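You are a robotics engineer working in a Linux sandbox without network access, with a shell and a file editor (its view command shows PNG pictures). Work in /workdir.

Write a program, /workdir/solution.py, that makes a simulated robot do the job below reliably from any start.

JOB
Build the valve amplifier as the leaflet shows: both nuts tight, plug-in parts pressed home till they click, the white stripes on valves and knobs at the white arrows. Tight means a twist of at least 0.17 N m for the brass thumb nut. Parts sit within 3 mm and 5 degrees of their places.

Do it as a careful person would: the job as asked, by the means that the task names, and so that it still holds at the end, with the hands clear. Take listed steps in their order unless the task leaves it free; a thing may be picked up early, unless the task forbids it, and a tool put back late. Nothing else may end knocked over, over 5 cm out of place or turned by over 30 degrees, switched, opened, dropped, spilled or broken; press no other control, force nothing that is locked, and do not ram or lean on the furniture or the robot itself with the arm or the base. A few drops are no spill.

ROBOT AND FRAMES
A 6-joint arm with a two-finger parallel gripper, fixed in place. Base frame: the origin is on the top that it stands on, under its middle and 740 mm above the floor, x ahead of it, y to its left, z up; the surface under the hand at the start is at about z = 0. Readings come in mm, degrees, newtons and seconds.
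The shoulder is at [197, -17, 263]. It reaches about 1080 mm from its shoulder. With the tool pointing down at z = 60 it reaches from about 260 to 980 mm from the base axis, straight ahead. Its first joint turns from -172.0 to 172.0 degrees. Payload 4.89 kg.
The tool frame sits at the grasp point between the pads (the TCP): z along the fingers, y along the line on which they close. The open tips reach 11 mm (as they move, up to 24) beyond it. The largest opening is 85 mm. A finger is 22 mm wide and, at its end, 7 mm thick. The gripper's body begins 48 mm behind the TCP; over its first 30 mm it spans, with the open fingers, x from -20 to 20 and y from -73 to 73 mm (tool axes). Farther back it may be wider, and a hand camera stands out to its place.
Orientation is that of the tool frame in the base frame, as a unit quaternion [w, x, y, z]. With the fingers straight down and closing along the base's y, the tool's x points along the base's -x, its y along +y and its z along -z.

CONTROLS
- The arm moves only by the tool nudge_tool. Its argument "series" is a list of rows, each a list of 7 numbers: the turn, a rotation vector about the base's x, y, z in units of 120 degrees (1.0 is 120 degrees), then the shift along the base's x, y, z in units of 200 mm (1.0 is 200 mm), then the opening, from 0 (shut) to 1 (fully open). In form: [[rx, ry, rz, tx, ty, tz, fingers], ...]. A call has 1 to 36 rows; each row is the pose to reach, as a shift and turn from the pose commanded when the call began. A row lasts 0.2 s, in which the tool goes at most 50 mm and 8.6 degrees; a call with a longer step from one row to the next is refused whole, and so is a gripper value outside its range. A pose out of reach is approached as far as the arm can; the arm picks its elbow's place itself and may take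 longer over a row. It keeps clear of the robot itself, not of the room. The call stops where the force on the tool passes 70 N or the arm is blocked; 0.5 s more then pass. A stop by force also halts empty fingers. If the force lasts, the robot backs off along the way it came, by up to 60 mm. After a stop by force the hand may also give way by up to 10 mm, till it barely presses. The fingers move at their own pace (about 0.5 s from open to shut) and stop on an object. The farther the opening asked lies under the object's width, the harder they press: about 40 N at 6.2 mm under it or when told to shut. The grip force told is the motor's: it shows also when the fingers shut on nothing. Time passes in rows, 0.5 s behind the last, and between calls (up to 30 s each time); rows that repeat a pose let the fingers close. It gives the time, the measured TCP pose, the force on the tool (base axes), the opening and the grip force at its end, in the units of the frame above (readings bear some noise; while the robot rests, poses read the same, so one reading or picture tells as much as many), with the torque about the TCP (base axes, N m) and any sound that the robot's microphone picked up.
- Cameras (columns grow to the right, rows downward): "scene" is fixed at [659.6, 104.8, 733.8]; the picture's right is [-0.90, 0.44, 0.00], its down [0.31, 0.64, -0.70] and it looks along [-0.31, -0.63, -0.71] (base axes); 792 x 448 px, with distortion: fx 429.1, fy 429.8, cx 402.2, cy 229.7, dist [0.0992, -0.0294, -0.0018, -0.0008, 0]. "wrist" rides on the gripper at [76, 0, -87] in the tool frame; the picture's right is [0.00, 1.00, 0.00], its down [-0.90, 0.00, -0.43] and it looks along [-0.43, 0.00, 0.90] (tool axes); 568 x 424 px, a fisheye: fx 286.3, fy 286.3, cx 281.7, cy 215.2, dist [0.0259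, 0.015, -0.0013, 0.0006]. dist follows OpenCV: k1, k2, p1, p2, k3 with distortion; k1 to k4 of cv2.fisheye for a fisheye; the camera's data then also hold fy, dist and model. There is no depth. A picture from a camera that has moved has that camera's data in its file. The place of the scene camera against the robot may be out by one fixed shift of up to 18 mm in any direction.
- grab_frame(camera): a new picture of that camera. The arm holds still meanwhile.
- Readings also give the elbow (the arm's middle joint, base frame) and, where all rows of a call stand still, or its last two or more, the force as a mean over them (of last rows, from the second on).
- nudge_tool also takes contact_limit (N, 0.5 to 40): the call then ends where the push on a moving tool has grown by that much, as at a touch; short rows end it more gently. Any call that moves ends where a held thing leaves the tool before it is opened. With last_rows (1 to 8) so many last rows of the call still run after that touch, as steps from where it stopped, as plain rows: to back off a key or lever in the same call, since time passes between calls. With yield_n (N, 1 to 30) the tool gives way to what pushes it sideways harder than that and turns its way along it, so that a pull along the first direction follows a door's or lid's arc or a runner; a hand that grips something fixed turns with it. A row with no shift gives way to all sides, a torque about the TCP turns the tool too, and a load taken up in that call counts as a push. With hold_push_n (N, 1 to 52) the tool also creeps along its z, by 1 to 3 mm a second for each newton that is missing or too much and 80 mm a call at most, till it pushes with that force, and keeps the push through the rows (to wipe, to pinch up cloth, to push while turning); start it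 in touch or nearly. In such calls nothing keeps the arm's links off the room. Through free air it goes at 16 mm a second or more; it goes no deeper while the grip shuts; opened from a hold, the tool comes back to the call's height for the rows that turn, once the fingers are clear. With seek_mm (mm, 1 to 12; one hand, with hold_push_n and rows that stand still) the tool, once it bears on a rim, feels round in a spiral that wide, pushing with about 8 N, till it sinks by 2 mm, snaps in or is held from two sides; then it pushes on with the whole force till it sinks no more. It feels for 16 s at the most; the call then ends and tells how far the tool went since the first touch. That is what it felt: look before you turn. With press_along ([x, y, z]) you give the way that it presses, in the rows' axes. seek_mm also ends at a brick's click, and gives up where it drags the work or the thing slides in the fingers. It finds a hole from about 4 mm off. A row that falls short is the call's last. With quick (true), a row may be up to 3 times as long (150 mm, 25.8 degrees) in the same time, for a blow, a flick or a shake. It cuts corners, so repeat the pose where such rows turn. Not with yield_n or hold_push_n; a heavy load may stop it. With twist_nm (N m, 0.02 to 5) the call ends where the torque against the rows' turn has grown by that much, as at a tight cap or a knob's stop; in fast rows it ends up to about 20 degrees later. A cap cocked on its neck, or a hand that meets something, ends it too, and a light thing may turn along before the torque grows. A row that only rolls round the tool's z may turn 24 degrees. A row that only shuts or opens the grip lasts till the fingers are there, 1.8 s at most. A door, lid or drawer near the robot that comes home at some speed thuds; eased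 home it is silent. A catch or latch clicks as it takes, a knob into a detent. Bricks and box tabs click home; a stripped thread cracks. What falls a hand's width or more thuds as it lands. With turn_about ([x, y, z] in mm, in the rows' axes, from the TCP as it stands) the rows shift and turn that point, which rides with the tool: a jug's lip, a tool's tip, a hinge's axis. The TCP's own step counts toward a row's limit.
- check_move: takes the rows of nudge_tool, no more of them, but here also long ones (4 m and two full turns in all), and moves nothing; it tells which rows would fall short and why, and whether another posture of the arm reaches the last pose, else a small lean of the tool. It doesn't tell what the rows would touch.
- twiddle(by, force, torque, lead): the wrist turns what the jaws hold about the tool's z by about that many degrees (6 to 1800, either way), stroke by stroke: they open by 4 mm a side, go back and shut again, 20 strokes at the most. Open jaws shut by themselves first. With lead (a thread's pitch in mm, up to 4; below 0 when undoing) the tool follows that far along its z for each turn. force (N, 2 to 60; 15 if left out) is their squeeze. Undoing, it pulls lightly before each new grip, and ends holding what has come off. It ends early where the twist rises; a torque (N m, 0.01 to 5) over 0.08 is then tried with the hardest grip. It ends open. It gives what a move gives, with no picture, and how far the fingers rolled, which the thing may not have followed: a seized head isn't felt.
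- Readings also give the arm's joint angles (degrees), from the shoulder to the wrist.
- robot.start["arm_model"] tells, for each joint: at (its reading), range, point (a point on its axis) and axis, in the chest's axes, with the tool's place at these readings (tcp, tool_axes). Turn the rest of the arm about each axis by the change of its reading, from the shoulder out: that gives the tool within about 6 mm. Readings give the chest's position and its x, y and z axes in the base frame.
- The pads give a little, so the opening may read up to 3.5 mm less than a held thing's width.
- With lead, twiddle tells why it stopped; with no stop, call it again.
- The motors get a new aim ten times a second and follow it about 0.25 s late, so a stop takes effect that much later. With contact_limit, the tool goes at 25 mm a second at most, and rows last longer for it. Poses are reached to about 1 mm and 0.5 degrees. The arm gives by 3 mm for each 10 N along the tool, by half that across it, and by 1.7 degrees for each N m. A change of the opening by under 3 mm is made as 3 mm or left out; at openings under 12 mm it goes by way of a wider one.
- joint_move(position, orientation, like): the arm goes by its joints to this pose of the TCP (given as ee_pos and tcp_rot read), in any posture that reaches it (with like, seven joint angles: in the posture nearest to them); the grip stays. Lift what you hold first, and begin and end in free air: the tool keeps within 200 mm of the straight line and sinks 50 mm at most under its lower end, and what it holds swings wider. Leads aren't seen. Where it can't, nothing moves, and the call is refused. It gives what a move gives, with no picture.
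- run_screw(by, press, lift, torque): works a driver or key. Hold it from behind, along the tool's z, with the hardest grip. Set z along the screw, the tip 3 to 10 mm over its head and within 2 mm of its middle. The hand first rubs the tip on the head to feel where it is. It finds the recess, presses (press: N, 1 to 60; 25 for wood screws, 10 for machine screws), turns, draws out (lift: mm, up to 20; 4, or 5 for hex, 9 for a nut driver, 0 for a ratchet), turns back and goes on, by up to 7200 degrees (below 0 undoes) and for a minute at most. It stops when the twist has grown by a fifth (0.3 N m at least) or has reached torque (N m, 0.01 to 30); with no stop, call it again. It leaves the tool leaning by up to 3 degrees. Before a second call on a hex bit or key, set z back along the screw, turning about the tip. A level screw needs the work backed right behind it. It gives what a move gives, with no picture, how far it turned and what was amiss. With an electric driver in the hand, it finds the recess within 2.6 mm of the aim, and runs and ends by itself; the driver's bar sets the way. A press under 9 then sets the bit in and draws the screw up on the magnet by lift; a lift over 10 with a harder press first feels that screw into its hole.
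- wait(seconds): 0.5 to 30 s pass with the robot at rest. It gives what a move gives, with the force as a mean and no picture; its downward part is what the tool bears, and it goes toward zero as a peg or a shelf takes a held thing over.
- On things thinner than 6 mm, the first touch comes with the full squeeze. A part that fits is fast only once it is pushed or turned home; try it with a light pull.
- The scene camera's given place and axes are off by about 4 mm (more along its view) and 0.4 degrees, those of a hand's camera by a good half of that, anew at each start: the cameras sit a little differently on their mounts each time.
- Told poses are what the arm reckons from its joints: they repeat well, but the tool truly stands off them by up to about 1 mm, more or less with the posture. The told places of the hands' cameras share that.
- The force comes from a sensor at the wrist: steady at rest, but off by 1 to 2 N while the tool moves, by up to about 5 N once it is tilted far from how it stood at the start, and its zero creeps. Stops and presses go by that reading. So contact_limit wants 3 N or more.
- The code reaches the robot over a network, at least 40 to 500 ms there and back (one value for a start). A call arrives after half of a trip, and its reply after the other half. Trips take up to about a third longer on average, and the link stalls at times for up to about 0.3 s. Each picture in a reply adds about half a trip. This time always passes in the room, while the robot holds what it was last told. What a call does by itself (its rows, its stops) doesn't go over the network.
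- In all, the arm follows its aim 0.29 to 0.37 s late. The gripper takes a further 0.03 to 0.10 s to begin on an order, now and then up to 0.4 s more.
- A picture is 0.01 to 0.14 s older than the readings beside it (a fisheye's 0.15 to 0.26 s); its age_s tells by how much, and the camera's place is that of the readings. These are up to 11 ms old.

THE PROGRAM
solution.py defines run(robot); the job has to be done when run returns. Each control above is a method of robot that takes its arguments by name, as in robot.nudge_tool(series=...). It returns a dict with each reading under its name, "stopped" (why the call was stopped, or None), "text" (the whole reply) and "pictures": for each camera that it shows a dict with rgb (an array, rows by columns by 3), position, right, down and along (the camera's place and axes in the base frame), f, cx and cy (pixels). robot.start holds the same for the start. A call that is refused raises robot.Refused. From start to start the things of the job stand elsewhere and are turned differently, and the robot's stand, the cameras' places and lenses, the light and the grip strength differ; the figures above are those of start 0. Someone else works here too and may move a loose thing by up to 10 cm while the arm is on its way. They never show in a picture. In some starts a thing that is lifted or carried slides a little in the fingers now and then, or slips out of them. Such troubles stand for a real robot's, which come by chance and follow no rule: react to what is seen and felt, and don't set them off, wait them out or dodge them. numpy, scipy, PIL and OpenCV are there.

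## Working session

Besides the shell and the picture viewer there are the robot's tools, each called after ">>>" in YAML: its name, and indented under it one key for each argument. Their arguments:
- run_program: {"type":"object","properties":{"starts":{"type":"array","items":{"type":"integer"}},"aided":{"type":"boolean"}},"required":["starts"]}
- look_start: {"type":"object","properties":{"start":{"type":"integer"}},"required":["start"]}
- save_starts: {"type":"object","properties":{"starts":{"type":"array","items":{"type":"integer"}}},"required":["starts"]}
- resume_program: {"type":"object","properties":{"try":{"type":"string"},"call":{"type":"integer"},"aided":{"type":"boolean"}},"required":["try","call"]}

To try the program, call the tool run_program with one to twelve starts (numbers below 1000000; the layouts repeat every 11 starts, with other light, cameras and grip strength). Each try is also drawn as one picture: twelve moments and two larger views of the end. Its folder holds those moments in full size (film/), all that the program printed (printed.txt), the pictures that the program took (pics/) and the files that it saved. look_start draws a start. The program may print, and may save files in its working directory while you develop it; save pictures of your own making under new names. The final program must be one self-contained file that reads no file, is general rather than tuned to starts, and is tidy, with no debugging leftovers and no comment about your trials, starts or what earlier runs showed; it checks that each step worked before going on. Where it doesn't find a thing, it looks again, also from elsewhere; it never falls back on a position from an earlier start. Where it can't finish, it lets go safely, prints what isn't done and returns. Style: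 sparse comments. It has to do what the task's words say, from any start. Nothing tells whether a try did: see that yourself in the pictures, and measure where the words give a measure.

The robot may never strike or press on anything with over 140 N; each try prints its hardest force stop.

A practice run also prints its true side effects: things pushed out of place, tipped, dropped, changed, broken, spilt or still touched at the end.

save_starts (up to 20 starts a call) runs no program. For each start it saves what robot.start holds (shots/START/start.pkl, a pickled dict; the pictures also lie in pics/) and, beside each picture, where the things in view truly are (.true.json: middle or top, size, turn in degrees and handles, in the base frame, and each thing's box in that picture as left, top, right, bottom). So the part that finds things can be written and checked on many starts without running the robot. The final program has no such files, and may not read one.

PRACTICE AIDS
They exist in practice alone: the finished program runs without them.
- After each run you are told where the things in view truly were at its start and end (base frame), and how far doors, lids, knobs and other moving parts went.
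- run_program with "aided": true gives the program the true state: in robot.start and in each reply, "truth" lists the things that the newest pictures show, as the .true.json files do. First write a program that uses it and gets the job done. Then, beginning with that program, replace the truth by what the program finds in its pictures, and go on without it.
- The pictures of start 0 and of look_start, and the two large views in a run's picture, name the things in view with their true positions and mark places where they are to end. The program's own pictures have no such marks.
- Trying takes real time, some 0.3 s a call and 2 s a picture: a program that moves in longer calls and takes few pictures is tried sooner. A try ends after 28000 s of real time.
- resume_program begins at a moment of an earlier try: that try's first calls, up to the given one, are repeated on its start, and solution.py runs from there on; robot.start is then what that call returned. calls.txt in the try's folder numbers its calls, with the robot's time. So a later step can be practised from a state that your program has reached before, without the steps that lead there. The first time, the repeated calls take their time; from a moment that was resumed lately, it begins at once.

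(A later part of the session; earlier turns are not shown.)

```bash
cd /workdir && cat src/j_measure.py src/k_plan.py; cat dev/z_dev.py dev/lib.py mk.sh dev/x_topple.py
```

```text
# ---------------------------------------------------------------- measuring a part

SLIDE, TUMBLE = np.array([5.0, 5, 0, 0, 0, 0]), np.array([5, 5, 3, 5, 5, 5])


def trace(part, views, spreads, reaches, axes=np.eye(3)):
    """Fits a part to its edges; `spreads` tell how far it may shift along and tip about the axes. Also gives the share that fits."""
    kind, state = part.kind, np.zeros(6)
    pivot = part.foot + part.axis * min(kind.tips + 8, kind.length)

    def motion(state):
        R = Rotation.from_rotvec(axes @ (state * spreads)[3:], degrees=True).as_matrix()
        return Frame(pivot + axes @ (state * spreads)[:3] - R @ pivot, R)

    def misfit(state):
        by = motion(state)
        errors = np.concatenate([dot(view.project(by.world(p)) - pixels, normals) for view, p, pixels, normals in edges]) / scale
        return np.r_[np.sign(errors) * np.sqrt(np.log1p(errors ** 2)), 2 * state]

    for reach in reaches:
        by, edges, total, scale = motion(state), [], 1, 0.2 + 0.15 * reach
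        now = part.moved(by)
        for view in views:
            frames, eyes, _ = facing(kind, now.foot[None], now.axis[None], view.eye.p)
            points, tangents, shown = [column[0] for column in kind.outline(eyes, 48)]
            shown = shown & ~kind.hidden(points, eyes[0])
            points = frames[0].world(points[shown])
            pixels, normals, found = find_edges(view, points, tangents[shown] @ frames.R[0].T, reach)
            total += (sample(view.free, pixels) > 0.99).sum()
            edges.append((view, by.local(points[found]), pixels[found], normals[found]))
        fit = least_squares(misfit, state, max_nfev=15)
        state = fit.x
    return part.moved(motion(state)), (np.abs(fit.fun[:-6]) < 1).sum() / total


def stripe_in(part, view):
    """How plainly this view shows the white stripe, and its direction."""
    frame, angles = part.frame, np.arange(0, 360, 1.0)
    ring, white, ridges = heading(angles) @ frame.R.T, np.log(view.smooth.min(-1) + 15), []
    for radius, height in part.kind.stripe:
        points = np.array([frame.p + height * frame.axis + radius * (turn(frame.axis, k * 200 / radius) @ ring.T).T for k in (0, -1, 1)])
        pixels = view.project(points)
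        levels = sample(white, pixels)
        ridges.append((levels[0] - levels[1:].max(0)) * (sample(view.free, pixels).min(0) > 0.99))
    sight = unit(view.eye.p - frame.p - 20 * frame.axis)
    if part.kind.domed:
        plain = np.clip((ring @ unit(sight - frame.axis * (sight @ frame.axis)) - 0.3) / 0.5, 0, 1) * (between(sight, frame.axis) > 24)
    else:
        plain = sight @ frame.axis > 0.15
    strength = np.min(ridges, 0) * plain
    level = np.mean(ridges, 0) * (np.abs(wrap(angles - strength.argmax())) < 14)
    return strength.max(), unit(np.maximum(level - 0.3 * level.max(), 0) @ ring)


def find_stripe(part, views):
    """The direction of the white stripe, or None; in each view it is taken from the middle that this view shows."""
    seen = [stripe_in(trace(part, [view], SLIDE / 3, (2, 1.5))[0], view) for view in views]
    strength, best = max(seen, key=lambda entry: entry[0])
    return unit(sum(weight ** 2 * way for weight, way in seen if weight > 0.15 and between(way, best) < 10)) if strength > 0.22 else None


def top_evidence(part, views):
    """From -1 to 1: whether the face taken for its top looks like one. A knob's bears the stripe; a nut's is plain."""
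    views = [view for view in views if unit(view.eye.p - part.middle) @ part.axis > 0.25]
    if not views or part.kind not in (KNOB, NUT):
        return 0.0
    if part.kind is KNOB:
        return np.clip(max(stripe_in(part, view)[0] for view in views) / 0.15 - 1, -1, 1)
    face = part.frame.world(NUT.length * Z + np.arange(5.5, 9.6)[:, None, None] * heading(np.arange(0, 360, 12.0)))
    levels = [np.log(sample(view.smooth, view.project(face)).mean(-1) + 25) for view in views]
    log('   busy', [np.percentile(np.abs(np.diff(level, axis=0)), 90).round(3) for level in levels])  #dbg
    return np.clip(2 - max(np.percentile(np.abs(np.diff(level, axis=0)), 90) for level in levels) / 0.03, -1, 1)


def reconsider(part, bench, sights):
    """The pose that close views show, among all those that a part at about this place may have."""
    kind, views = part.kind, [sight.view for sight in sights]
    found = search(kind, bench, sights, part.middle, 25, True) + refine([part], bench, sights, 1.5, True)
    level = sorted([rival for rival in [part, *found] if rival.level], key=oddness)[:1]
    tilted = sorted([rival for rival in found if abs(rival.axis[2]) < 0.985], key=oddness)[:1]
    rivals = level + tilted
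    if kind not in TWO_WAY:
        rivals += [refine([rival.reversed()], bench, sights, 2, not rival.level)[0] for rival in rivals if not (kind.domed and rival.level)]

    def judged(rival):
        rival, share = trace(rival, views, SLIDE if rival.level else TUMBLE, (3, 1.5))
        rival.score, floating = rating(rival, sights), unsupported(kind, rival.foot[None], rival.axis[None], bench)[0]
        doubt = 0.2 * max(floating - 2, 0) * (not rival.level) - top_evidence(rival, views)
        log('   rival', rival.axis, rival.score, share, doubt, oddness(rival) - 4 * share + doubt)  #dbg
        return oddness(rival) - 4 * share + doubt, rival

    part = min(map(judged, rivals), key=lambda entry: entry[0])[1] if rivals else part
    return part.reversed() if kind in TWO_WAY and part.axis[2] < 0 else part


def trace_held(held, view):
    """The held part in the tool frame as the view shows it: slid down, or else a little off to the side."""
    part, across = held.moved(view.tool), view.tool.R[:, 1]
    axes = np.stack([np.cross(across, Z), across, Z], -1)
    fits = [trace(part.moved(Frame(-drop * Z)), [view], np.array([0.01, 1, 3, 0.1, 1, 0.01]), (4, 2, 1.5), axes) for drop in (0, 3, 6, 9)]
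    slid, _ = max(fits, key=lambda fit: fit[1] + 0.08 * (fit is fits[0]))
    if (part.middle - slid.middle)[2] > 1.6:
        return Part(held.kind, held.foot + view.tool.R.T @ Z * (slid.middle - part.middle)[2], held.axis, stripe=held.stripe)
    seen, _ = trace(part, [view], np.array([1, 1, 0.01, 0.01, 0.01, 0.01]), (3, 1.5), axes)
    return Part(held.kind, held.foot + view.tool.R.T @ (seen.middle - part.middle) / 2, held.axis, stripe=held.stripe)


# ---------------------------------------------------------------- planning

SPINS = np.arange(0, 360, 15.0)


def below(height):
    return Box(Frame([0, 0, 0]), (-3000, -3000, -500), (3000, 3000, height))


def around(obstacles, point, reach=330):
    """The obstacles that matter to a hand near this point, without those that stand right under or over it."""
    return [thing for thing in obstacles if not isinstance(thing, Drum) or 4 < norm((thing.frame.p - point)[:2]) < reach]


def load_balls(held):
    kind = held.kind
    radius = min(kind.radius, kind.length / 2)
    ring = (kind.radius - radius) * heading(np.arange(0, 360, 60.0)) if kind.radius > radius else np.zeros((1, 3))
    points = (np.linspace(radius, kind.length - radius, 4)[:, None, None] * Z + ring).reshape(-1, 3)
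    return np.c_[held.frame.world(points), np.full(len(points), radius + 2)]


def lifted(tool, height, load=None):
    """The tool pose straight above, with the hand and its load at that height or higher."""
    balls = hand_balls(25) if load is None else np.vstack([hand_balls(25), load])
    lowest = (tool.world(balls[:, :3])[..., 2] - balls[:, 3]).min(-1)
    return tool.shifted(np.maximum(height - lowest, 0)[..., None] * Z)


def survey_poses(chassis, count, obstacles, done):
    """Tool poses that see the most of the table that earlier views have seen the least of."""
    x, y = grid(np.arange(-780, 781, 40), np.arange(-780, 781, 40))
    cells = chassis.p + np.c_[x, y, 0 * x]
    cells = cells[(np.hypot(x, y) < (760 if done else 640)) & Bench.in_reach(cells) & (PEDESTAL.distance(cells) > 0)]

    def sees(eyes):
        c = (cells - eyes.p[..., None, :]) @ eyes.R
        up, side = np.degrees(np.arctan2(-c[..., 1], c[..., 2])), np.degrees(np.arctan2(c[..., 0], np.hypot(c[..., 1], c[..., 2])))
        return ((up < 38) & (np.abs(side) < 47) & ((up > -7) | (up > -30) & (np.abs(side) < 15))) * np.minimum(430 / norm(c), 1.2) ** 1.5

    worth = np.interp(norm(cells - chassis.p), [350, 640], [1, 0.35]) * np.prod([1 - 0.5 * sees(view.eye) for view in done], 0)
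    x, y, yaw = grid(np.arange(-480, 481, 60), np.arange(-480, 481, 60), [90, 135, 180, 225, 270])
    p = chassis.p + np.c_[x, y, 345 + 0 * x]
    poses = Frame(p, downward(bearing(p - SHOULDER) + yaw))[np.hypot(x, y) < (500 if done else 370)]
    poses = poses[clearance(poses, 85, obstacles).min(0) > 15]
    good, chosen = sees(poses @ CAMERA), []
    for _ in range(count):
        chosen.append((good @ worth).argmax())
        worth = worth * (1 - 0.5 * good[chosen[-1]])
        good[norm((poses @ CAMERA).p - (poses @ CAMERA).p[chosen[-1]]) < 70] = 0
    return [poses[i] for i in chosen]


def viewpoint(arm, obstacles, target, slant, distance, earlier=()):
    """A tool pose that sees the target about so many degrees off the vertical, and from a new side."""
    yaw, pitch, far = grid(SPINS, [-40, -28, -16, -4, 10, 24], distance * np.array([1, 1.2, 1.5, 1.9]))
    poses = aimed(target, yaw, pitch, far)
    eyes = (poses @ CAMERA).p
    sight = unit(eyes - target)
    q = joints(poses)
    cost = (np.abs(between(sight, Z) - slant) / 8 + 5 * np.log(far / distance) + 9 * arm.shunned(poses)
            + norm((q - joints(arm.pose)) * [2, 1, 1, 1, 1, 1]) / 120)
    for view in earlier:
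        cost = cost + 5 * np.maximum(1 - between(sight, unit(view.eye.p - target)) / (1.5 * slant + 15), 0)
    line = target + sight[:, None] * np.arange(25, 200, 9.0)[:, None]
    obstacles = around(obstacles, target, 400)
    cost = cost + 6 * (np.min([thing.distance(line).min(-1) for thing in obstacles], 0) < 6)
    for group in np.array_split(np.argsort(cost), 8):
        room, ease, _ = clearance(poses[group], 85, obstacles + [below(TALLEST)])
        free = (room > 18) & (ease > 8)
        if free.any():
            return poses[group[free.argmax()]]
    raise Setback('no place to look from')


class Grasps:
    """Ways to hold a part across a given width, as tool poses in its frame.

    The fingers lean by `pitch` from the part's axis; their tips lie `aside` of that axis and at a `height` above the foot.
    `back` is how far the open hand withdraws, `tilt` how far from upright the part is to be let go.
    """

    def __init__(self, kind, width, gap, rows):
        self.kind, self.width, self.gap, self.opening, self.rows = kind, width, gap, width + gap, np.array(rows, float)
        self.spin, self.pitch, aside, height, self.tilt, self.cost = self.rows.T
        R, lean = downward(self.spin, self.pitch), np.radians(self.pitch)
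        self.tools = Frame(aside[..., None] * heading(self.spin) + height[..., None] * Z - tip_reach(width) * R[..., 2], R)
        self.back = (10 + np.maximum((kind.length - height) * np.cos(lean), -height * np.cos(lean))
                     + aside * np.sin(lean) + kind.radius * np.abs(np.sin(lean)))

    def __getitem__(self, i):
        return Grasps(self.kind, self.width, self.gap, self.rows[i])


def holds(kind, radius, pitch, tilt):
    """Places for the fingertips (aside, height) where the pads bite at that radius and the part can be set down; their cost."""
    aside, height = grid(np.arange(-15, 15.1, 1.0), np.arange(-12, kind.length + 12, 1 + kind.length // 40))
    sin, cos = np.sin(np.radians(pitch)), np.cos(np.radians(pitch))

    def inside(points, half, deepest):
        a, h = points[:, 0] - aside[:, None], points[:, 1] - height[:, None]
        return np.min([half - np.abs(a * cos + h * sin), h * cos - a * sin, deepest - h * cos + a * sin], 0)

    sides = np.array([(r, z) for r, low, high, _ in kind.drums for z in np.arange(low + 0.4, high, 0.8)])
    line, wider = sides[sides[:, 0] == radius] * [0, 1], sides[sides[:, 0] > radius][::2]
    bite, fouls = inside(line, 11, 30), np.zeros(len(aside), bool)
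    for share in (-1, 0, 1) if len(wider) else ():
        fouls |= inside(np.c_[share * np.sqrt(wider[:, 0] ** 2 - radius ** 2), wider[:, 1]], 12, 45).max(1) > -1
    fouls |= (inside(kind.corners, 26, 999) > 0).any(1, where=(kind.corners[:, 1] - height[:, None]) * cos > 60)
    up = np.array([-np.sign(pitch) * np.sin(np.radians(tilt)), np.cos(np.radians(tilt))])
    spare = np.c_[aside, height] @ up - 11 * abs(up @ [cos, sin]) - (kind.corners @ up).min()
    cost = (9 / np.clip(bite.max(1), 0.1, 8) + 8 / np.clip((bite > 0.5).sum(1), 1, 14) + np.maximum(2.5 - spare, 0) / 3
            + np.abs(line[bite.argmax(1), 1] - kind.balance) / 40)
    return np.c_[aside, height, cost][(bite.max(1) > 2.2) & (spare > 0.5) & ~fouls]


def loose_grasps(part, radius, gap, ways):
    """The firmest grasps that keep the fingertips off the ground, for each way (pitch, tilt, cost) and each side."""
    kind, up, rows = part.kind, part.frame.R.T @ Z, []
    rolls = np.arange(-37.5, 38, 7.5)
    spins = SPINS if part.level else np.r_[rolls, rolls + 180] + bearing(up)
    ground = kind.corners @ [norm(up[:2]), up[2]]
    for pitch, tilt, extra in ways:
        pads = holds(kind, radius, pitch, tilt)
        for spin, R in zip(spins, downward(spins, pitch)):
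            slant = between(R[:, 2], -up)
            spare = (pads[:, :2] @ [heading(spin) @ up, up[2]] - 11 * abs(R[:, 0] @ up) - (radius + gap / 2 + 7) * abs(R[:, 1] @ up)
                     - ground.min())
            cost = (pads[:, 2] + extra + np.maximum(3 - spare, 0) / 2 + max(slant - 45, 0) / 8 + 4 * abs(R[:, 1] @ up) + (13 - gap) / 3)
            zones = np.where((spare > 1.2) & (slant < 71), pads[:, 1] // 24 * (kind.length > 40), np.nan)
            for zone in np.unique(zones[np.isfinite(zones)]):
                i = np.where(zones == zone, cost, np.inf).argmin()
                rows.append((spin, pitch, *pads[i, :2], tilt, cost[i]))
    return Grasps(kind, 2 * radius, gap, np.reshape(rows, (-1, 6)))


def approach(tool, grasp, skyline):
    """The poses by which the open hand comes to a tool pose."""
    near = tool.shifted(-np.multiply(grasp.back, tool.axis.T).T)
    return [lifted(near, skyline), near, tool]


def effort(arm, tools, grasps, obstacles, skyline):
    """The cost of working at these tool poses: tight room and joints near their ends; infinite where the hand doesn't fit."""
    room, ease, lowest = clearance(tools, grasps.opening, obstacles)
    cost = np.where((room > 0.3) & (ease > -22) & (lowest > 0.4), 0.0, np.inf)
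    i = np.nonzero(cost == 0)[0]
    if len(i):
        over, near, tools = [poses[i] for poses in approach(tools, grasps, skyline)]
        path = [tools.shifted(9 * Z), tools.shifted(35 * Z), lifted(tools, skyline + 20), near, near.shifted(40 * Z), over]
        room, ease_above, _ = np.min([clearance(poses, grasps.opening, obstacles) for poses in path], 0)
        ease, roll = np.minimum(ease[i], ease_above), np.abs(joints(tools)[:, 5])
        tight = np.maximum(11 - room, 0) ** 2 / 9 + np.maximum(6 - ease, 0) / 4 + 4 * (ease < 1) + np.maximum(roll - 155, 0) / 8
        cost[i] = np.where((room > 1) & (ease > -22), tight + 6 * arm.shunned(tools) + roll / (40 if grasps.kind is NUT else 300), np.inf)
    return cost


def plan_direct(arm, bench, part, seat):
    """The cheapest way straight to the seat: cost, grasp, and the part's frame on the seat."""
    kind, best = part.kind, (np.inf, None, None)
    here, there = [around(bench.obstacles(part), point) for point in (part.middle, seat.p)]
    for pitch in (0,) if kind in (NUT, RING) else (0, 10, -10, 20, -20, 32, -32, 45, -45):
        aside, height = np.clip(pitch / 5, -6, 6) * np.cos(np.radians(pitch)), kind.tips + 11 * abs(np.sin(np.radians(pitch)))
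        for gap in (13, 7):
            extra = abs(pitch) * (0.4 if kind.length < 30 else 0.2) + (13 - gap) / 3
            if extra >= best[0]:
                continue
            grasps = Grasps(kind, kind.width, gap, [(spin, pitch, aside, height, 0, 0) for spin in SPINS])
            take = effort(arm, part.frame @ grasps.tools, grasps, here, bench.skyline(part.middle))
            put = effort(arm, seat @ grasps.tools, grasps, there, bench.skyline(seat.p))
            if kind.stripe:
                take = put = (take + put + 1.5 * (np.abs(wrap(SPINS)) > 45) * kind.domed) / 2
            if take.min() + put.min() + extra < best[0]:
                spun = Frame([0, 0, 0], turn(Z, SPINS[put.argmin()] - SPINS[take.argmin()]))
                best = (take.min() + put.min() + extra, grasps[take.argmin()], seat @ spun)
    return best


def free_spots(bench, part, count=3):
    """Open places on the table, in easy reach."""
    cells = bench.cells[::5, ::5].reshape(-1, 3)
    cells = cells[(bench.inland(cells) > 60) & (np.abs(norm((cells - SHOULDER)[:, :2]) - 630) < 200)]
    room = np.min([thing.distance(cells + 12 * Z) for thing in bench.obstacles(part)], 0)
    cost = (np.maximum(120 - room, 0) + np.maximum(170 - bench.inland(cells), 0) * 0.7 + norm(cells - bench.chassis.p) / 25
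            + np.abs(norm((cells - SHOULDER)[:, :2]) - 620) / 15 + 999 * (room < 55))
    spots = []
    for cell in cells[np.argsort(cost)]:
        if len(spots) < count and all(norm(cell - spot) > 90 for spot in spots):
            spots.append(cell)
    return spots


def plan_aside(arm, bench, part, grasp, spots):
    """Where to set down a part in this grasp: the cost and the part's frame there."""
    kind, best = grasp.kind, (np.inf, None)
    R = turn(Z, SPINS) @ turn(Y, np.sign(grasp.pitch) * grasp.tilt) @ turn(Z, -grasp.spin)
    height = -(kind.corners @ heading(90 - grasp.tilt)[:2]).min()
    for rank, spot in enumerate(spots):
        if rank < best[0]:
            places = Frame(spot + height * Z - kind.length / 2 * R[..., 2] * [1, 1, 0], R)
            put = effort(arm, places @ grasp.tools, grasp, around(bench.obstacles(part), spot), bench.skyline(spot)) + rank
            best = min(best, (put.min(), places[put.argmin()]), key=lambda plan: plan[0])
    return best


def ways_down(part):
    """Pitch, tilt and cost of the ways to set a part down: on its foot, so that it falls on its foot, or else on its side."""
    kind, ways = part.kind, []
    for pitch in (0, 12, 22, 32, 42, 52, 62, 72, 82, 92, 102, 110, 116, 124, 132, 140, 148, 156):
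        if pitch <= 52:
            ways.append((pitch, 0, pitch / 30))
        elif kind.length < 2 * kind.radius and pitch - 46 < kind.tipping - 8:
            ways.append((pitch, pitch - 46, 2 + pitch / 25))
        elif kind is not PLATE and not part.upright:
            ways.append((pitch, 90, 11 + max(pitch - 135, 0) / 6))
    return ways + [(-pitch, tilt, cost) for pitch, tilt, cost in ways if pitch]


def plan_staging(arm, bench, part, ways):
    """The cheapest way to bring a part to an open place."""
    kind, best, options = part.kind, (np.inf, None, None), []
    obstacles, spots = around(bench.obstacles(part), part.middle), free_spots(bench, part)
    for radius in {r for r, _, _, colour in kind.drums if r > 7.5 and colour != OPEN}:
        for gap in (13, 7):
            grasps = loose_grasps(part, radius, gap, ways)
            take = grasps.cost + effort(arm, part.frame @ grasps.tools, grasps, obstacles, bench.skyline(part.middle))
            for pitch in np.unique(grasps.pitch[np.isfinite(take)]):
                i = np.where(grasps.pitch == pitch, take, np.inf).argmin()
                options.append((take[i], grasps[i]))
    for take, grasp in sorted(options, key=lambda option: option[0]):
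        if take < best[0]:
            put, place = plan_aside(arm, bench, part, grasp, spots)
            best = min(best, (take + put, grasp, place), key=lambda plan: plan[0])
    return best




import json, traceback, time, pickle
np.set_printoptions(suppress=True, precision=2, linewidth=200)
DEV = dict(clock=0, truth=None, n=0, looks=[], calls=0)
def log(*a):
    print(f"{DEV['clock']:.0f}s #{DEV['calls']}", *[f'{x:.2f}' if isinstance(x, (float, np.floating)) else x for x in a], file=open('log.txt', 'a'))
def show(p):
    s = f"<{p.kind.name[:5]} {p.middle.round(1)} s{p.score:.1f}" + ('' if p.upright else f' ax{p.axis.round(2)}')
    T = [t for t in DEV['truth'] or [] if p.kind.name.split()[0][:5] in t['name'] and (p.kind is not TRANSFORMER or 'transf' in t['name'])]
    if T:
        t = min(T, key=lambda t: norm(p.middle - t['centre'])); d = t['centre'] - p.middle
        if norm(d) < 25: s += f" T{d.round(1)}" + (f" y{t['yaw'] - 90:.0f}" if p.kind.stripe else '') + (f" t{t['tilt']}" if t['tilt'] else '')
    return s + '>'
class Spy:
    def __init__(s, r): s.r = r; s.start = r.start; s.Refused = r.Refused
    def __getattr__(s, n):
        def f(**k):
            d = getattr(s.r, n)(**k); DEV['calls'] += 1
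            DEV['clock'] = d.get('clock', DEV['clock'])
            if n == 'grab_frame':
                DEV['truth'] = d.get('truth')
                DEV['looks'].append(dict(call=DEV['calls'], p=d.get('ee_pos'), q=d.get('tcp_rot'), o=d.get('opening'), truth=d.get('truth'), mount=View.mount.tolist(), last=DEV.get('last')))
            elif 'ee_pos' in d: DEV['last'] = (d['ee_pos'], d['tcp_rot'], d['opening'])
            if n == 'check_move' and 'would fall short' in d['text']: log('check:', d['text'][:200])
            if d.get('heard') and d['heard'] != 'snap': log('HEARD', d['heard'])
            return d
        return f
_run = run
def run(robot):
    DEV['truth'] = robot.start.get('truth')
    try: _run(Spy(robot))
    except Exception: log(traceback.format_exc()); print('CRASH')
    json.dump(DEV['looks'], open('looks.json', 'w'), default=lambda x: np.asarray(x).tolist())
    log('END cpu', time.process_time())
import pickle,glob,json,sys,time,os
for f in sorted(glob.glob('/workdir/src/[a-y]_*.py')): exec(compile(open(f).read(),f,'exec'))
np.set_printoptions(suppress=True,linewidth=200,precision=2)
sys.path.insert(0,'/workdir/dev')
from mont import mont
def shot(k): return pickle.load(open(f'/workdir/shots/{k}/start.pkl','rb'))
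def truth(k):
    T=[]
    for f in glob.glob(f'/workdir/shots/*/pics/*.true.json'):
        if int(f.split('/')[3])%11==k%11:
            for t in json.load(open(f))['things']:
                if not any(u['name']==t['name'] and norm(np.subtract(u['centre'],t['centre']))<8 for u in T): T.append(t)
    return T
def survey(k):
    f=sorted(glob.glob(f'/workdir/runs/01[01]_start{k}/survey.pkl'))[-1]; st,out=pickle.load(open(f,'rb'))
    T=[]
    for tr in [st['truth']]+[o[4] for o in out]:
        for t in tr:
            if not any(u['name']==t['name'] and norm(np.subtract(u['centre'],t['centre']))<8 for u in T): T.append(t)
    return st,[View(o[0],Frame(o[1],o[2]),o[3]) for o in out],T
def oldview(run,n):
    d=pickle.load(open(f'/workdir/runs/{run}/{n}.pkl','rb'))
    return View(d['pictures']['wrist'],Frame(*d['ee']) if 'ee' in d else None,d.get('opening',85))
def crop(v,P,mm,size=260,gamma=0.7):
    P=np.array(P,float); w=unit(P-v.eye.p); a=unit(np.cross(v.eye.R[:,1],w)); b=np.cross(w,a); t=np.linspace(-mm,mm,size)
    m=v.project(P+t[None,:,None]*a+t[:,None,None]*b).astype(np.float32)
    im=(255*(cv2.remap(v.rgb,m,None,cv2.INTER_CUBIC)/255)**gamma).astype(np.uint8)
    def to(Q):
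        d=unit(np.asarray(Q)-v.eye.p); q=v.eye.p+d*(dot(P-v.eye.p,w)/(d@w))[...,None]-P
        return (np.stack([q@a,q@b],-1)/mm+1)*(size-1)/2
    return im,to
KN={'ring t':TRANSFORMER,'clamp ':PLATE,'brass ':NUT,'fuse c':FUSE,'blue c':CAPACITOR,'rectif':RECTIFIER,'power ':POWER,'driver':DRIVER,'red da':RING,'black ':KNOB}
def chassis_of(k):
    p,R,m=pickle.load(open('/workdir/dev/chassis.pkl','rb'))[k]; View.mount=m; return Frame(p,R)
def unpack(t):
    rgb,p,R,K,dist,tp,tR,op=t
    return View(dict(rgb=rgb,position=p,right=R[:,0],down=R[:,1],along=R[:,2],f=K[0,0],fy=K[1,1],cx=K[0,2],cy=K[1,2],dist=dist,model='fisheye'),Frame(tp,tR),op)
def draw(v,p,mm=None,size=300,dots=True):
    k=p.kind; im,to=crop(v,p.middle,mm or np.hypot(k.length/2,k.radius)+4,size); fr,e,_=facing(k,p.foot[None],p.axis[None],v.eye.p); pts,_,sh=[c[0] for c in k.outline(e,48)]
    if dots:
        for q in to(fr[0].world(pts[sh&~k.hidden(pts,e[0])])): cv2.circle(im,np.int32(q*8).tolist(),6,(255,0,255),-1,cv2.LINE_AA,3)
    return im
def runview(run,call):
    L=json.load(open(f'/workdir/runs/{run}/looks.json')); l=min(L,key=lambda l:abs(l['call']-call))
    fs=sorted(glob.glob(f'/workdir/runs/{run}/pics/*_wrist.png'),key=lambda f:int(os.path.basename(f).split('_')[0]))[1:]
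    f=fs[L.index(l)]; j=json.load(open(f[:-4]+'.json')); j['rgb']=cv2.imread(f)[...,::-1].copy()
    p,q,o=l['last']; View.mount=np.array(l['mount'])
    v=View(j,Frame(p,Rotation.from_quat([*q[1:],q[0]]).as_matrix()),o); v.truth=l['truth']; v.file=f
    return v
#!/bin/sh
cd /workdir
if [ "$1" = final ]; then cat src/[a-y]_*.py | grep -v '#dbg$' > solution.py; else cat src/[a-y]_*.py dev/z_dev.py > solution.py; fi
python3 -c "import solution" && wc -l solution.py
def topple(b, part, ways):
    cost, grasp, place = plan_staging(b.arm, b.bench, part, ways)
    log('topple', part.kind.name, cost, grasp and grasp.rows, grasp and grasp.width, place and place.p)
    if grasp is None: raise Setback('no plan')
    b.pick(part, grasp); b.set_down(place)
    return b.bench.parts[-1]
def photos(b, part, tag):
    views = []
    for slant, d in ((27, 190),) * 3 + ((28, 310),) * 2:
        views.append(b.look_at(part.middle, slant, d, views, without=part))
        log('PHOTO', tag, part.kind.name, part.middle, part.axis, [(t['name'], t['centre'], t['tilt']) for t in DEV['truth'] if norm(t['centre'] - part.middle) < 50])
    return views
def _run(robot):
    b = Builder(robot); b.get_bearings()
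    y = round(robot.start['ee_pos'][0])
    for kind in {129: (NUT, KNOB), 98: (PLATE, CAPACITOR), 269: (FUSE, DRIVER), 140: (TRANSFORMER, RING, POWER)}[y]:
        try:
            part = b.locate(kind)
            if kind is PLATE:
                part = topple(b, part, [(p, t, 0) for p in (46, -46, 40, -40) for t in (104, 110)]); part.axis = -Z; part.foot[2] = 11
                photos(b, part, 'down'); continue
            part = topple(b, part, [(p, 90, 0) for p in (42, -42, 32, -32, 52, -52)])
            views = photos(b, part, 'side')
            if kind in (NUT, KNOB, CAPACITOR, FUSE):
                sights = [b.sight(v, part) for v in views]
                seen = max(search(kind, b.bench, sights, part.middle, 60, True), key=lambda p: p.score + p.axis @ part.axis)
                seen, _ = trace(seen, views[:3], TUMBLE, (3, 1.5)); log('seen', show(seen), _)
                b.bench.parts.remove(part); b.bench.parts.append(seen)
                part = topple(b, seen, [(p, 180, 0) for p in (132, -132, 140, -140, 148, -148)])
                photos(b, part, 'down')
        except Setback as e:
            log('SETBACK', e); b.recover()
    b.stand_clear()
```

```bash
cd /workdir && grep -n -A12 "class Walls" /tmp/src_v2/a_geo.py; grep -h "twiddle\|twist" runs/015_start10/log.txt runs/015_start10/printed.txt | cut -c1-420 | head -12; ls runs | tail -12; cat /tmp/e2.py /tmp/e3.py; grep -h "slipped\|HEARD" runs/01[2-6]*/printed.txt runs/01[2-6]*/log.txt 2>/dev/null | cut -c1-220 | head -50
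```

```text
129:class Walls:
130-    """Whatever lies outside the convex hull of some circles (x, y, radius) that are known to be in the room."""
131-
132-    def __init__(self, circles):
133-        circles = np.array(circles, float)
134-        self.normals = heading(np.arange(0, 360, 20.0))
135-        self.limits = (circles[:, :2] @ self.normals[:, :2].T + circles[:, 2:]).max(0)
136-
137-    def distance(self, points):
138-        return (self.limits - points @ self.normals.T).min(-1)
139-
140-
417s #210 twiddle 1060.00 [ 183.4 -579.2  126.2] 37.40 None | : 1060.0; strokes: 7
477s #211 twiddle 1960.00 [ 183.1 -578.6  123.7] 35.10 None | : 900.0; strokes: 6
498s #212 twiddle 2110.00 [ 182.9 -578.5  123.6] 35.10 the twist at the wrist rose to the torque asked for | : 8.0; strokes: 2; stopped: the twist at the wrist rose to the torque asked for
500s #214 twist [-0.    0.   -0.81] [-0.01, -0.17, -0.15] 23.30 stopped in row 4: the torque grew by the amount asked; the commanded pose is now the measured one
676s #285 twiddle 1050.00 [ 392.7 -565.2  127.3] 37.70 None | : 1050.0; strokes: 7
738s #286 twiddle 1950.00 [ 392.6 -564.4  124.9] 37.40 None | : 900.0; strokes: 6
759s #287 twiddle 2100.00 [ 392.6 -564.5  124.6] 36.30 the twist at the wrist rose to the torque asked for | : 0.0; strokes: 2; stopped: the twist at the wrist rose to the torque asked for
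762s #289 twist [-0.   -0.   -0.26] [-0.01, -0.06, 0.03] 23.70 stopped in row 3: the torque grew by the amount asked; the commanded pose is now the measured one
012_start0
012_start1
013_start0
014_start0
015_start10
015_start13
015_start3
015_start8
016_start0
016_start1
016_start11
016_start12
exec(open('/workdir/dev/lib.py').read())
def log(*a): pass
ims=[]
for k in range(11):
    st,V,T=survey(k); F=chassis_of(k); t0=time.time(); B=Bench(F,V)
    print(k,B.table.p,bearing(B.table.R[:,0]),'sh',B.table.local(SHOULDER),'ch',B.table.local(F.p),B.foam.p,bearing(B.foam.R[:,0]),B.walls().distance(SHOULDER),time.time()-t0)
    pickle.dump({a:b for a,b in B.__dict__.items()},open(f'/tmp/bench{k}.pkl','wb')) if 0 else 0
    t=np.arange(-1000,1000,2000/330); c=np.round(F.p/100)*100; P=c+np.stack([*np.meshgrid(t,t[::-1]),np.zeros((len(t),)*2)],-1)
    C=np.array([np.where((sample(v.free,v.project(P))>0.99)[...,None]&(v.eye.local(P)[...,2:]>0),sample(v.image,v.project(P)),np.nan) for v in V])
    im=np.nan_to_num(np.nanmedian(C,0)).astype(np.uint8).copy()
    im[np.abs(B.inland(P))<3.2]=(255,0,255); im[np.abs(B.walls().distance(P))<3.2]=(255,0,0)
    ims.append(im)
mont(ims,4)
exec(open('/workdir/dev/lib.py').read())
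def log(*a): print("   ",*[round(x,2) if isinstance(x,float) else x for x in a]) if VERB else 0
VERB=0
import copyreg
def bench(k):
    st,V,T=survey(k); F=chassis_of(k); return Bench(F,V),V,T
def calls(run,tag): return [int(l.split('#')[1].split()[0]) for l in open(f'/workdir/runs/{run}/printed.txt') if tag in l]
def looks(run): return [l['call'] for l in json.load(open(f'/workdir/runs/{run}/looks.json'))]
def sh(p): return f'{p.kind.name[:5]} {p.middle.round(1)} {p.axis.round(2)} s{p.score:.1f}'
if __name__=='__main__':
  Bs={k:bench(k)[0] for k in (0,3)}
  for run,k,kind,cs,P in (('016_start0',0,NUT,calls('016_start0','PHOTO side thumb'),[432,-388,12]),('016_start0',0,KNOB,calls('016_start0','PHOTO side knob'),[408,-269,14]),
   ('016_start0',0,KNOB,looks('016_start0')[-3:],[413,-267,9]),('016_start1',1,PLATE,calls('016_start1','PHOTO down'),[502,-446,6]),('016_start1',1,CAPACITOR,looks('016_start1')[-3:],[83,-804,12]),
   ('016_start11',0,FUSE,calls('016_start11','PHOTO side fuse'),[432,-388,8]),('016_start11',0,DRIVER,calls('016_start11','PHOTO side driv'),[451,-288,10]),('016_start12',1,TRANSFORMER,calls('016_start12','PHOTO side ring'),[488,-448,28]),
   ('015_start13',2,FUSE,[271,273,276],[31,243,14]),('015_start3',3,NUT,[293,295,297],[290,-642,7]),('015_start3',3,NUT,[295,297,299],[290,-642,7]),('015_start3',3,NUT,[267,269,273],[265,-591,7]),
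   ('016_start0',0,KNOB,[73,76],[351,-237,9]),('016_start12',1,POWER,[102,104],[132,-257,46]),('016_start1',1,PLATE,[44,47],[506,-573,6]),('016_start1',1,CAPACITOR,[72,75],[457,-752,23]),('016_start0',0,NUT,[44,47],[429,-784,7]),('016_start11',0,FUSE,[44,47],[51,-439,14]),('016_start11',0,DRIVER,[75,78],[255,-374,29])):
    if kind not in (NUT,KNOB): continue
    B=Bs[k]; W=[runview(run,c) for c in looks(run)[1:15]]; V=[runview(run,c) for c in cs]; B.tone=table_tone(B.chassis,W); S=[Sight(v,B) for v in V]; P=np.array(P,float)
    t0=time.time(); F=search(kind,B,S[-2:],P,60,True); t1=time.time()
    g=F[0]; out=sh(g)
    for n in (2,3):
        if n>len(S): break
        g=refine([g],B,S[:n],2.5,not g.level)[0]; VERB=n==2; g=reconsider(g,B,S[:n]); VERB=0; share=0; out+=f' | {sh(g)[6:]} {share:.2f}'
    print(out,f'{t1-t0:.1f} {time.time()-t1:.1f}', bearing(find_stripe(g,V)) if kind.stripe and g.upright else '')
194s #105 SETBACK the clamp plate slipped out clock: 193.8
308s #180 SETBACK the thumb nut slipped out clock: 308.2
121s #57 SETBACK the ring transformer slipped out | stopped in row 4: the held thing left the tool; the commanded pose is now the measured one [ 393.4 -699.2  125.8]
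557s #252 SETBACK the thumb nut slipped out | stopped in row 4: the held thing left the tool; the commanded pose is now the measured one [ 185.  -801.    47.3]
527s #255 SETBACK the thumb nut slipped out | stopped in row 5: the held thing left the tool; the commanded pose is now the measured one [ 264.9 -591.7  151. ]
568s #281 SETBACK the thumb nut slipped out | stopped in row 5: the held thing left the tool; the commanded pose is now the measured one [ 265.3 -590.8  145.7]
255s #114 HEARD thud
255s #114 SETBACK the knob slipped out
213s #91 HEARD thudgrep: runs/015_start10/log.txt: No such file or directory
```

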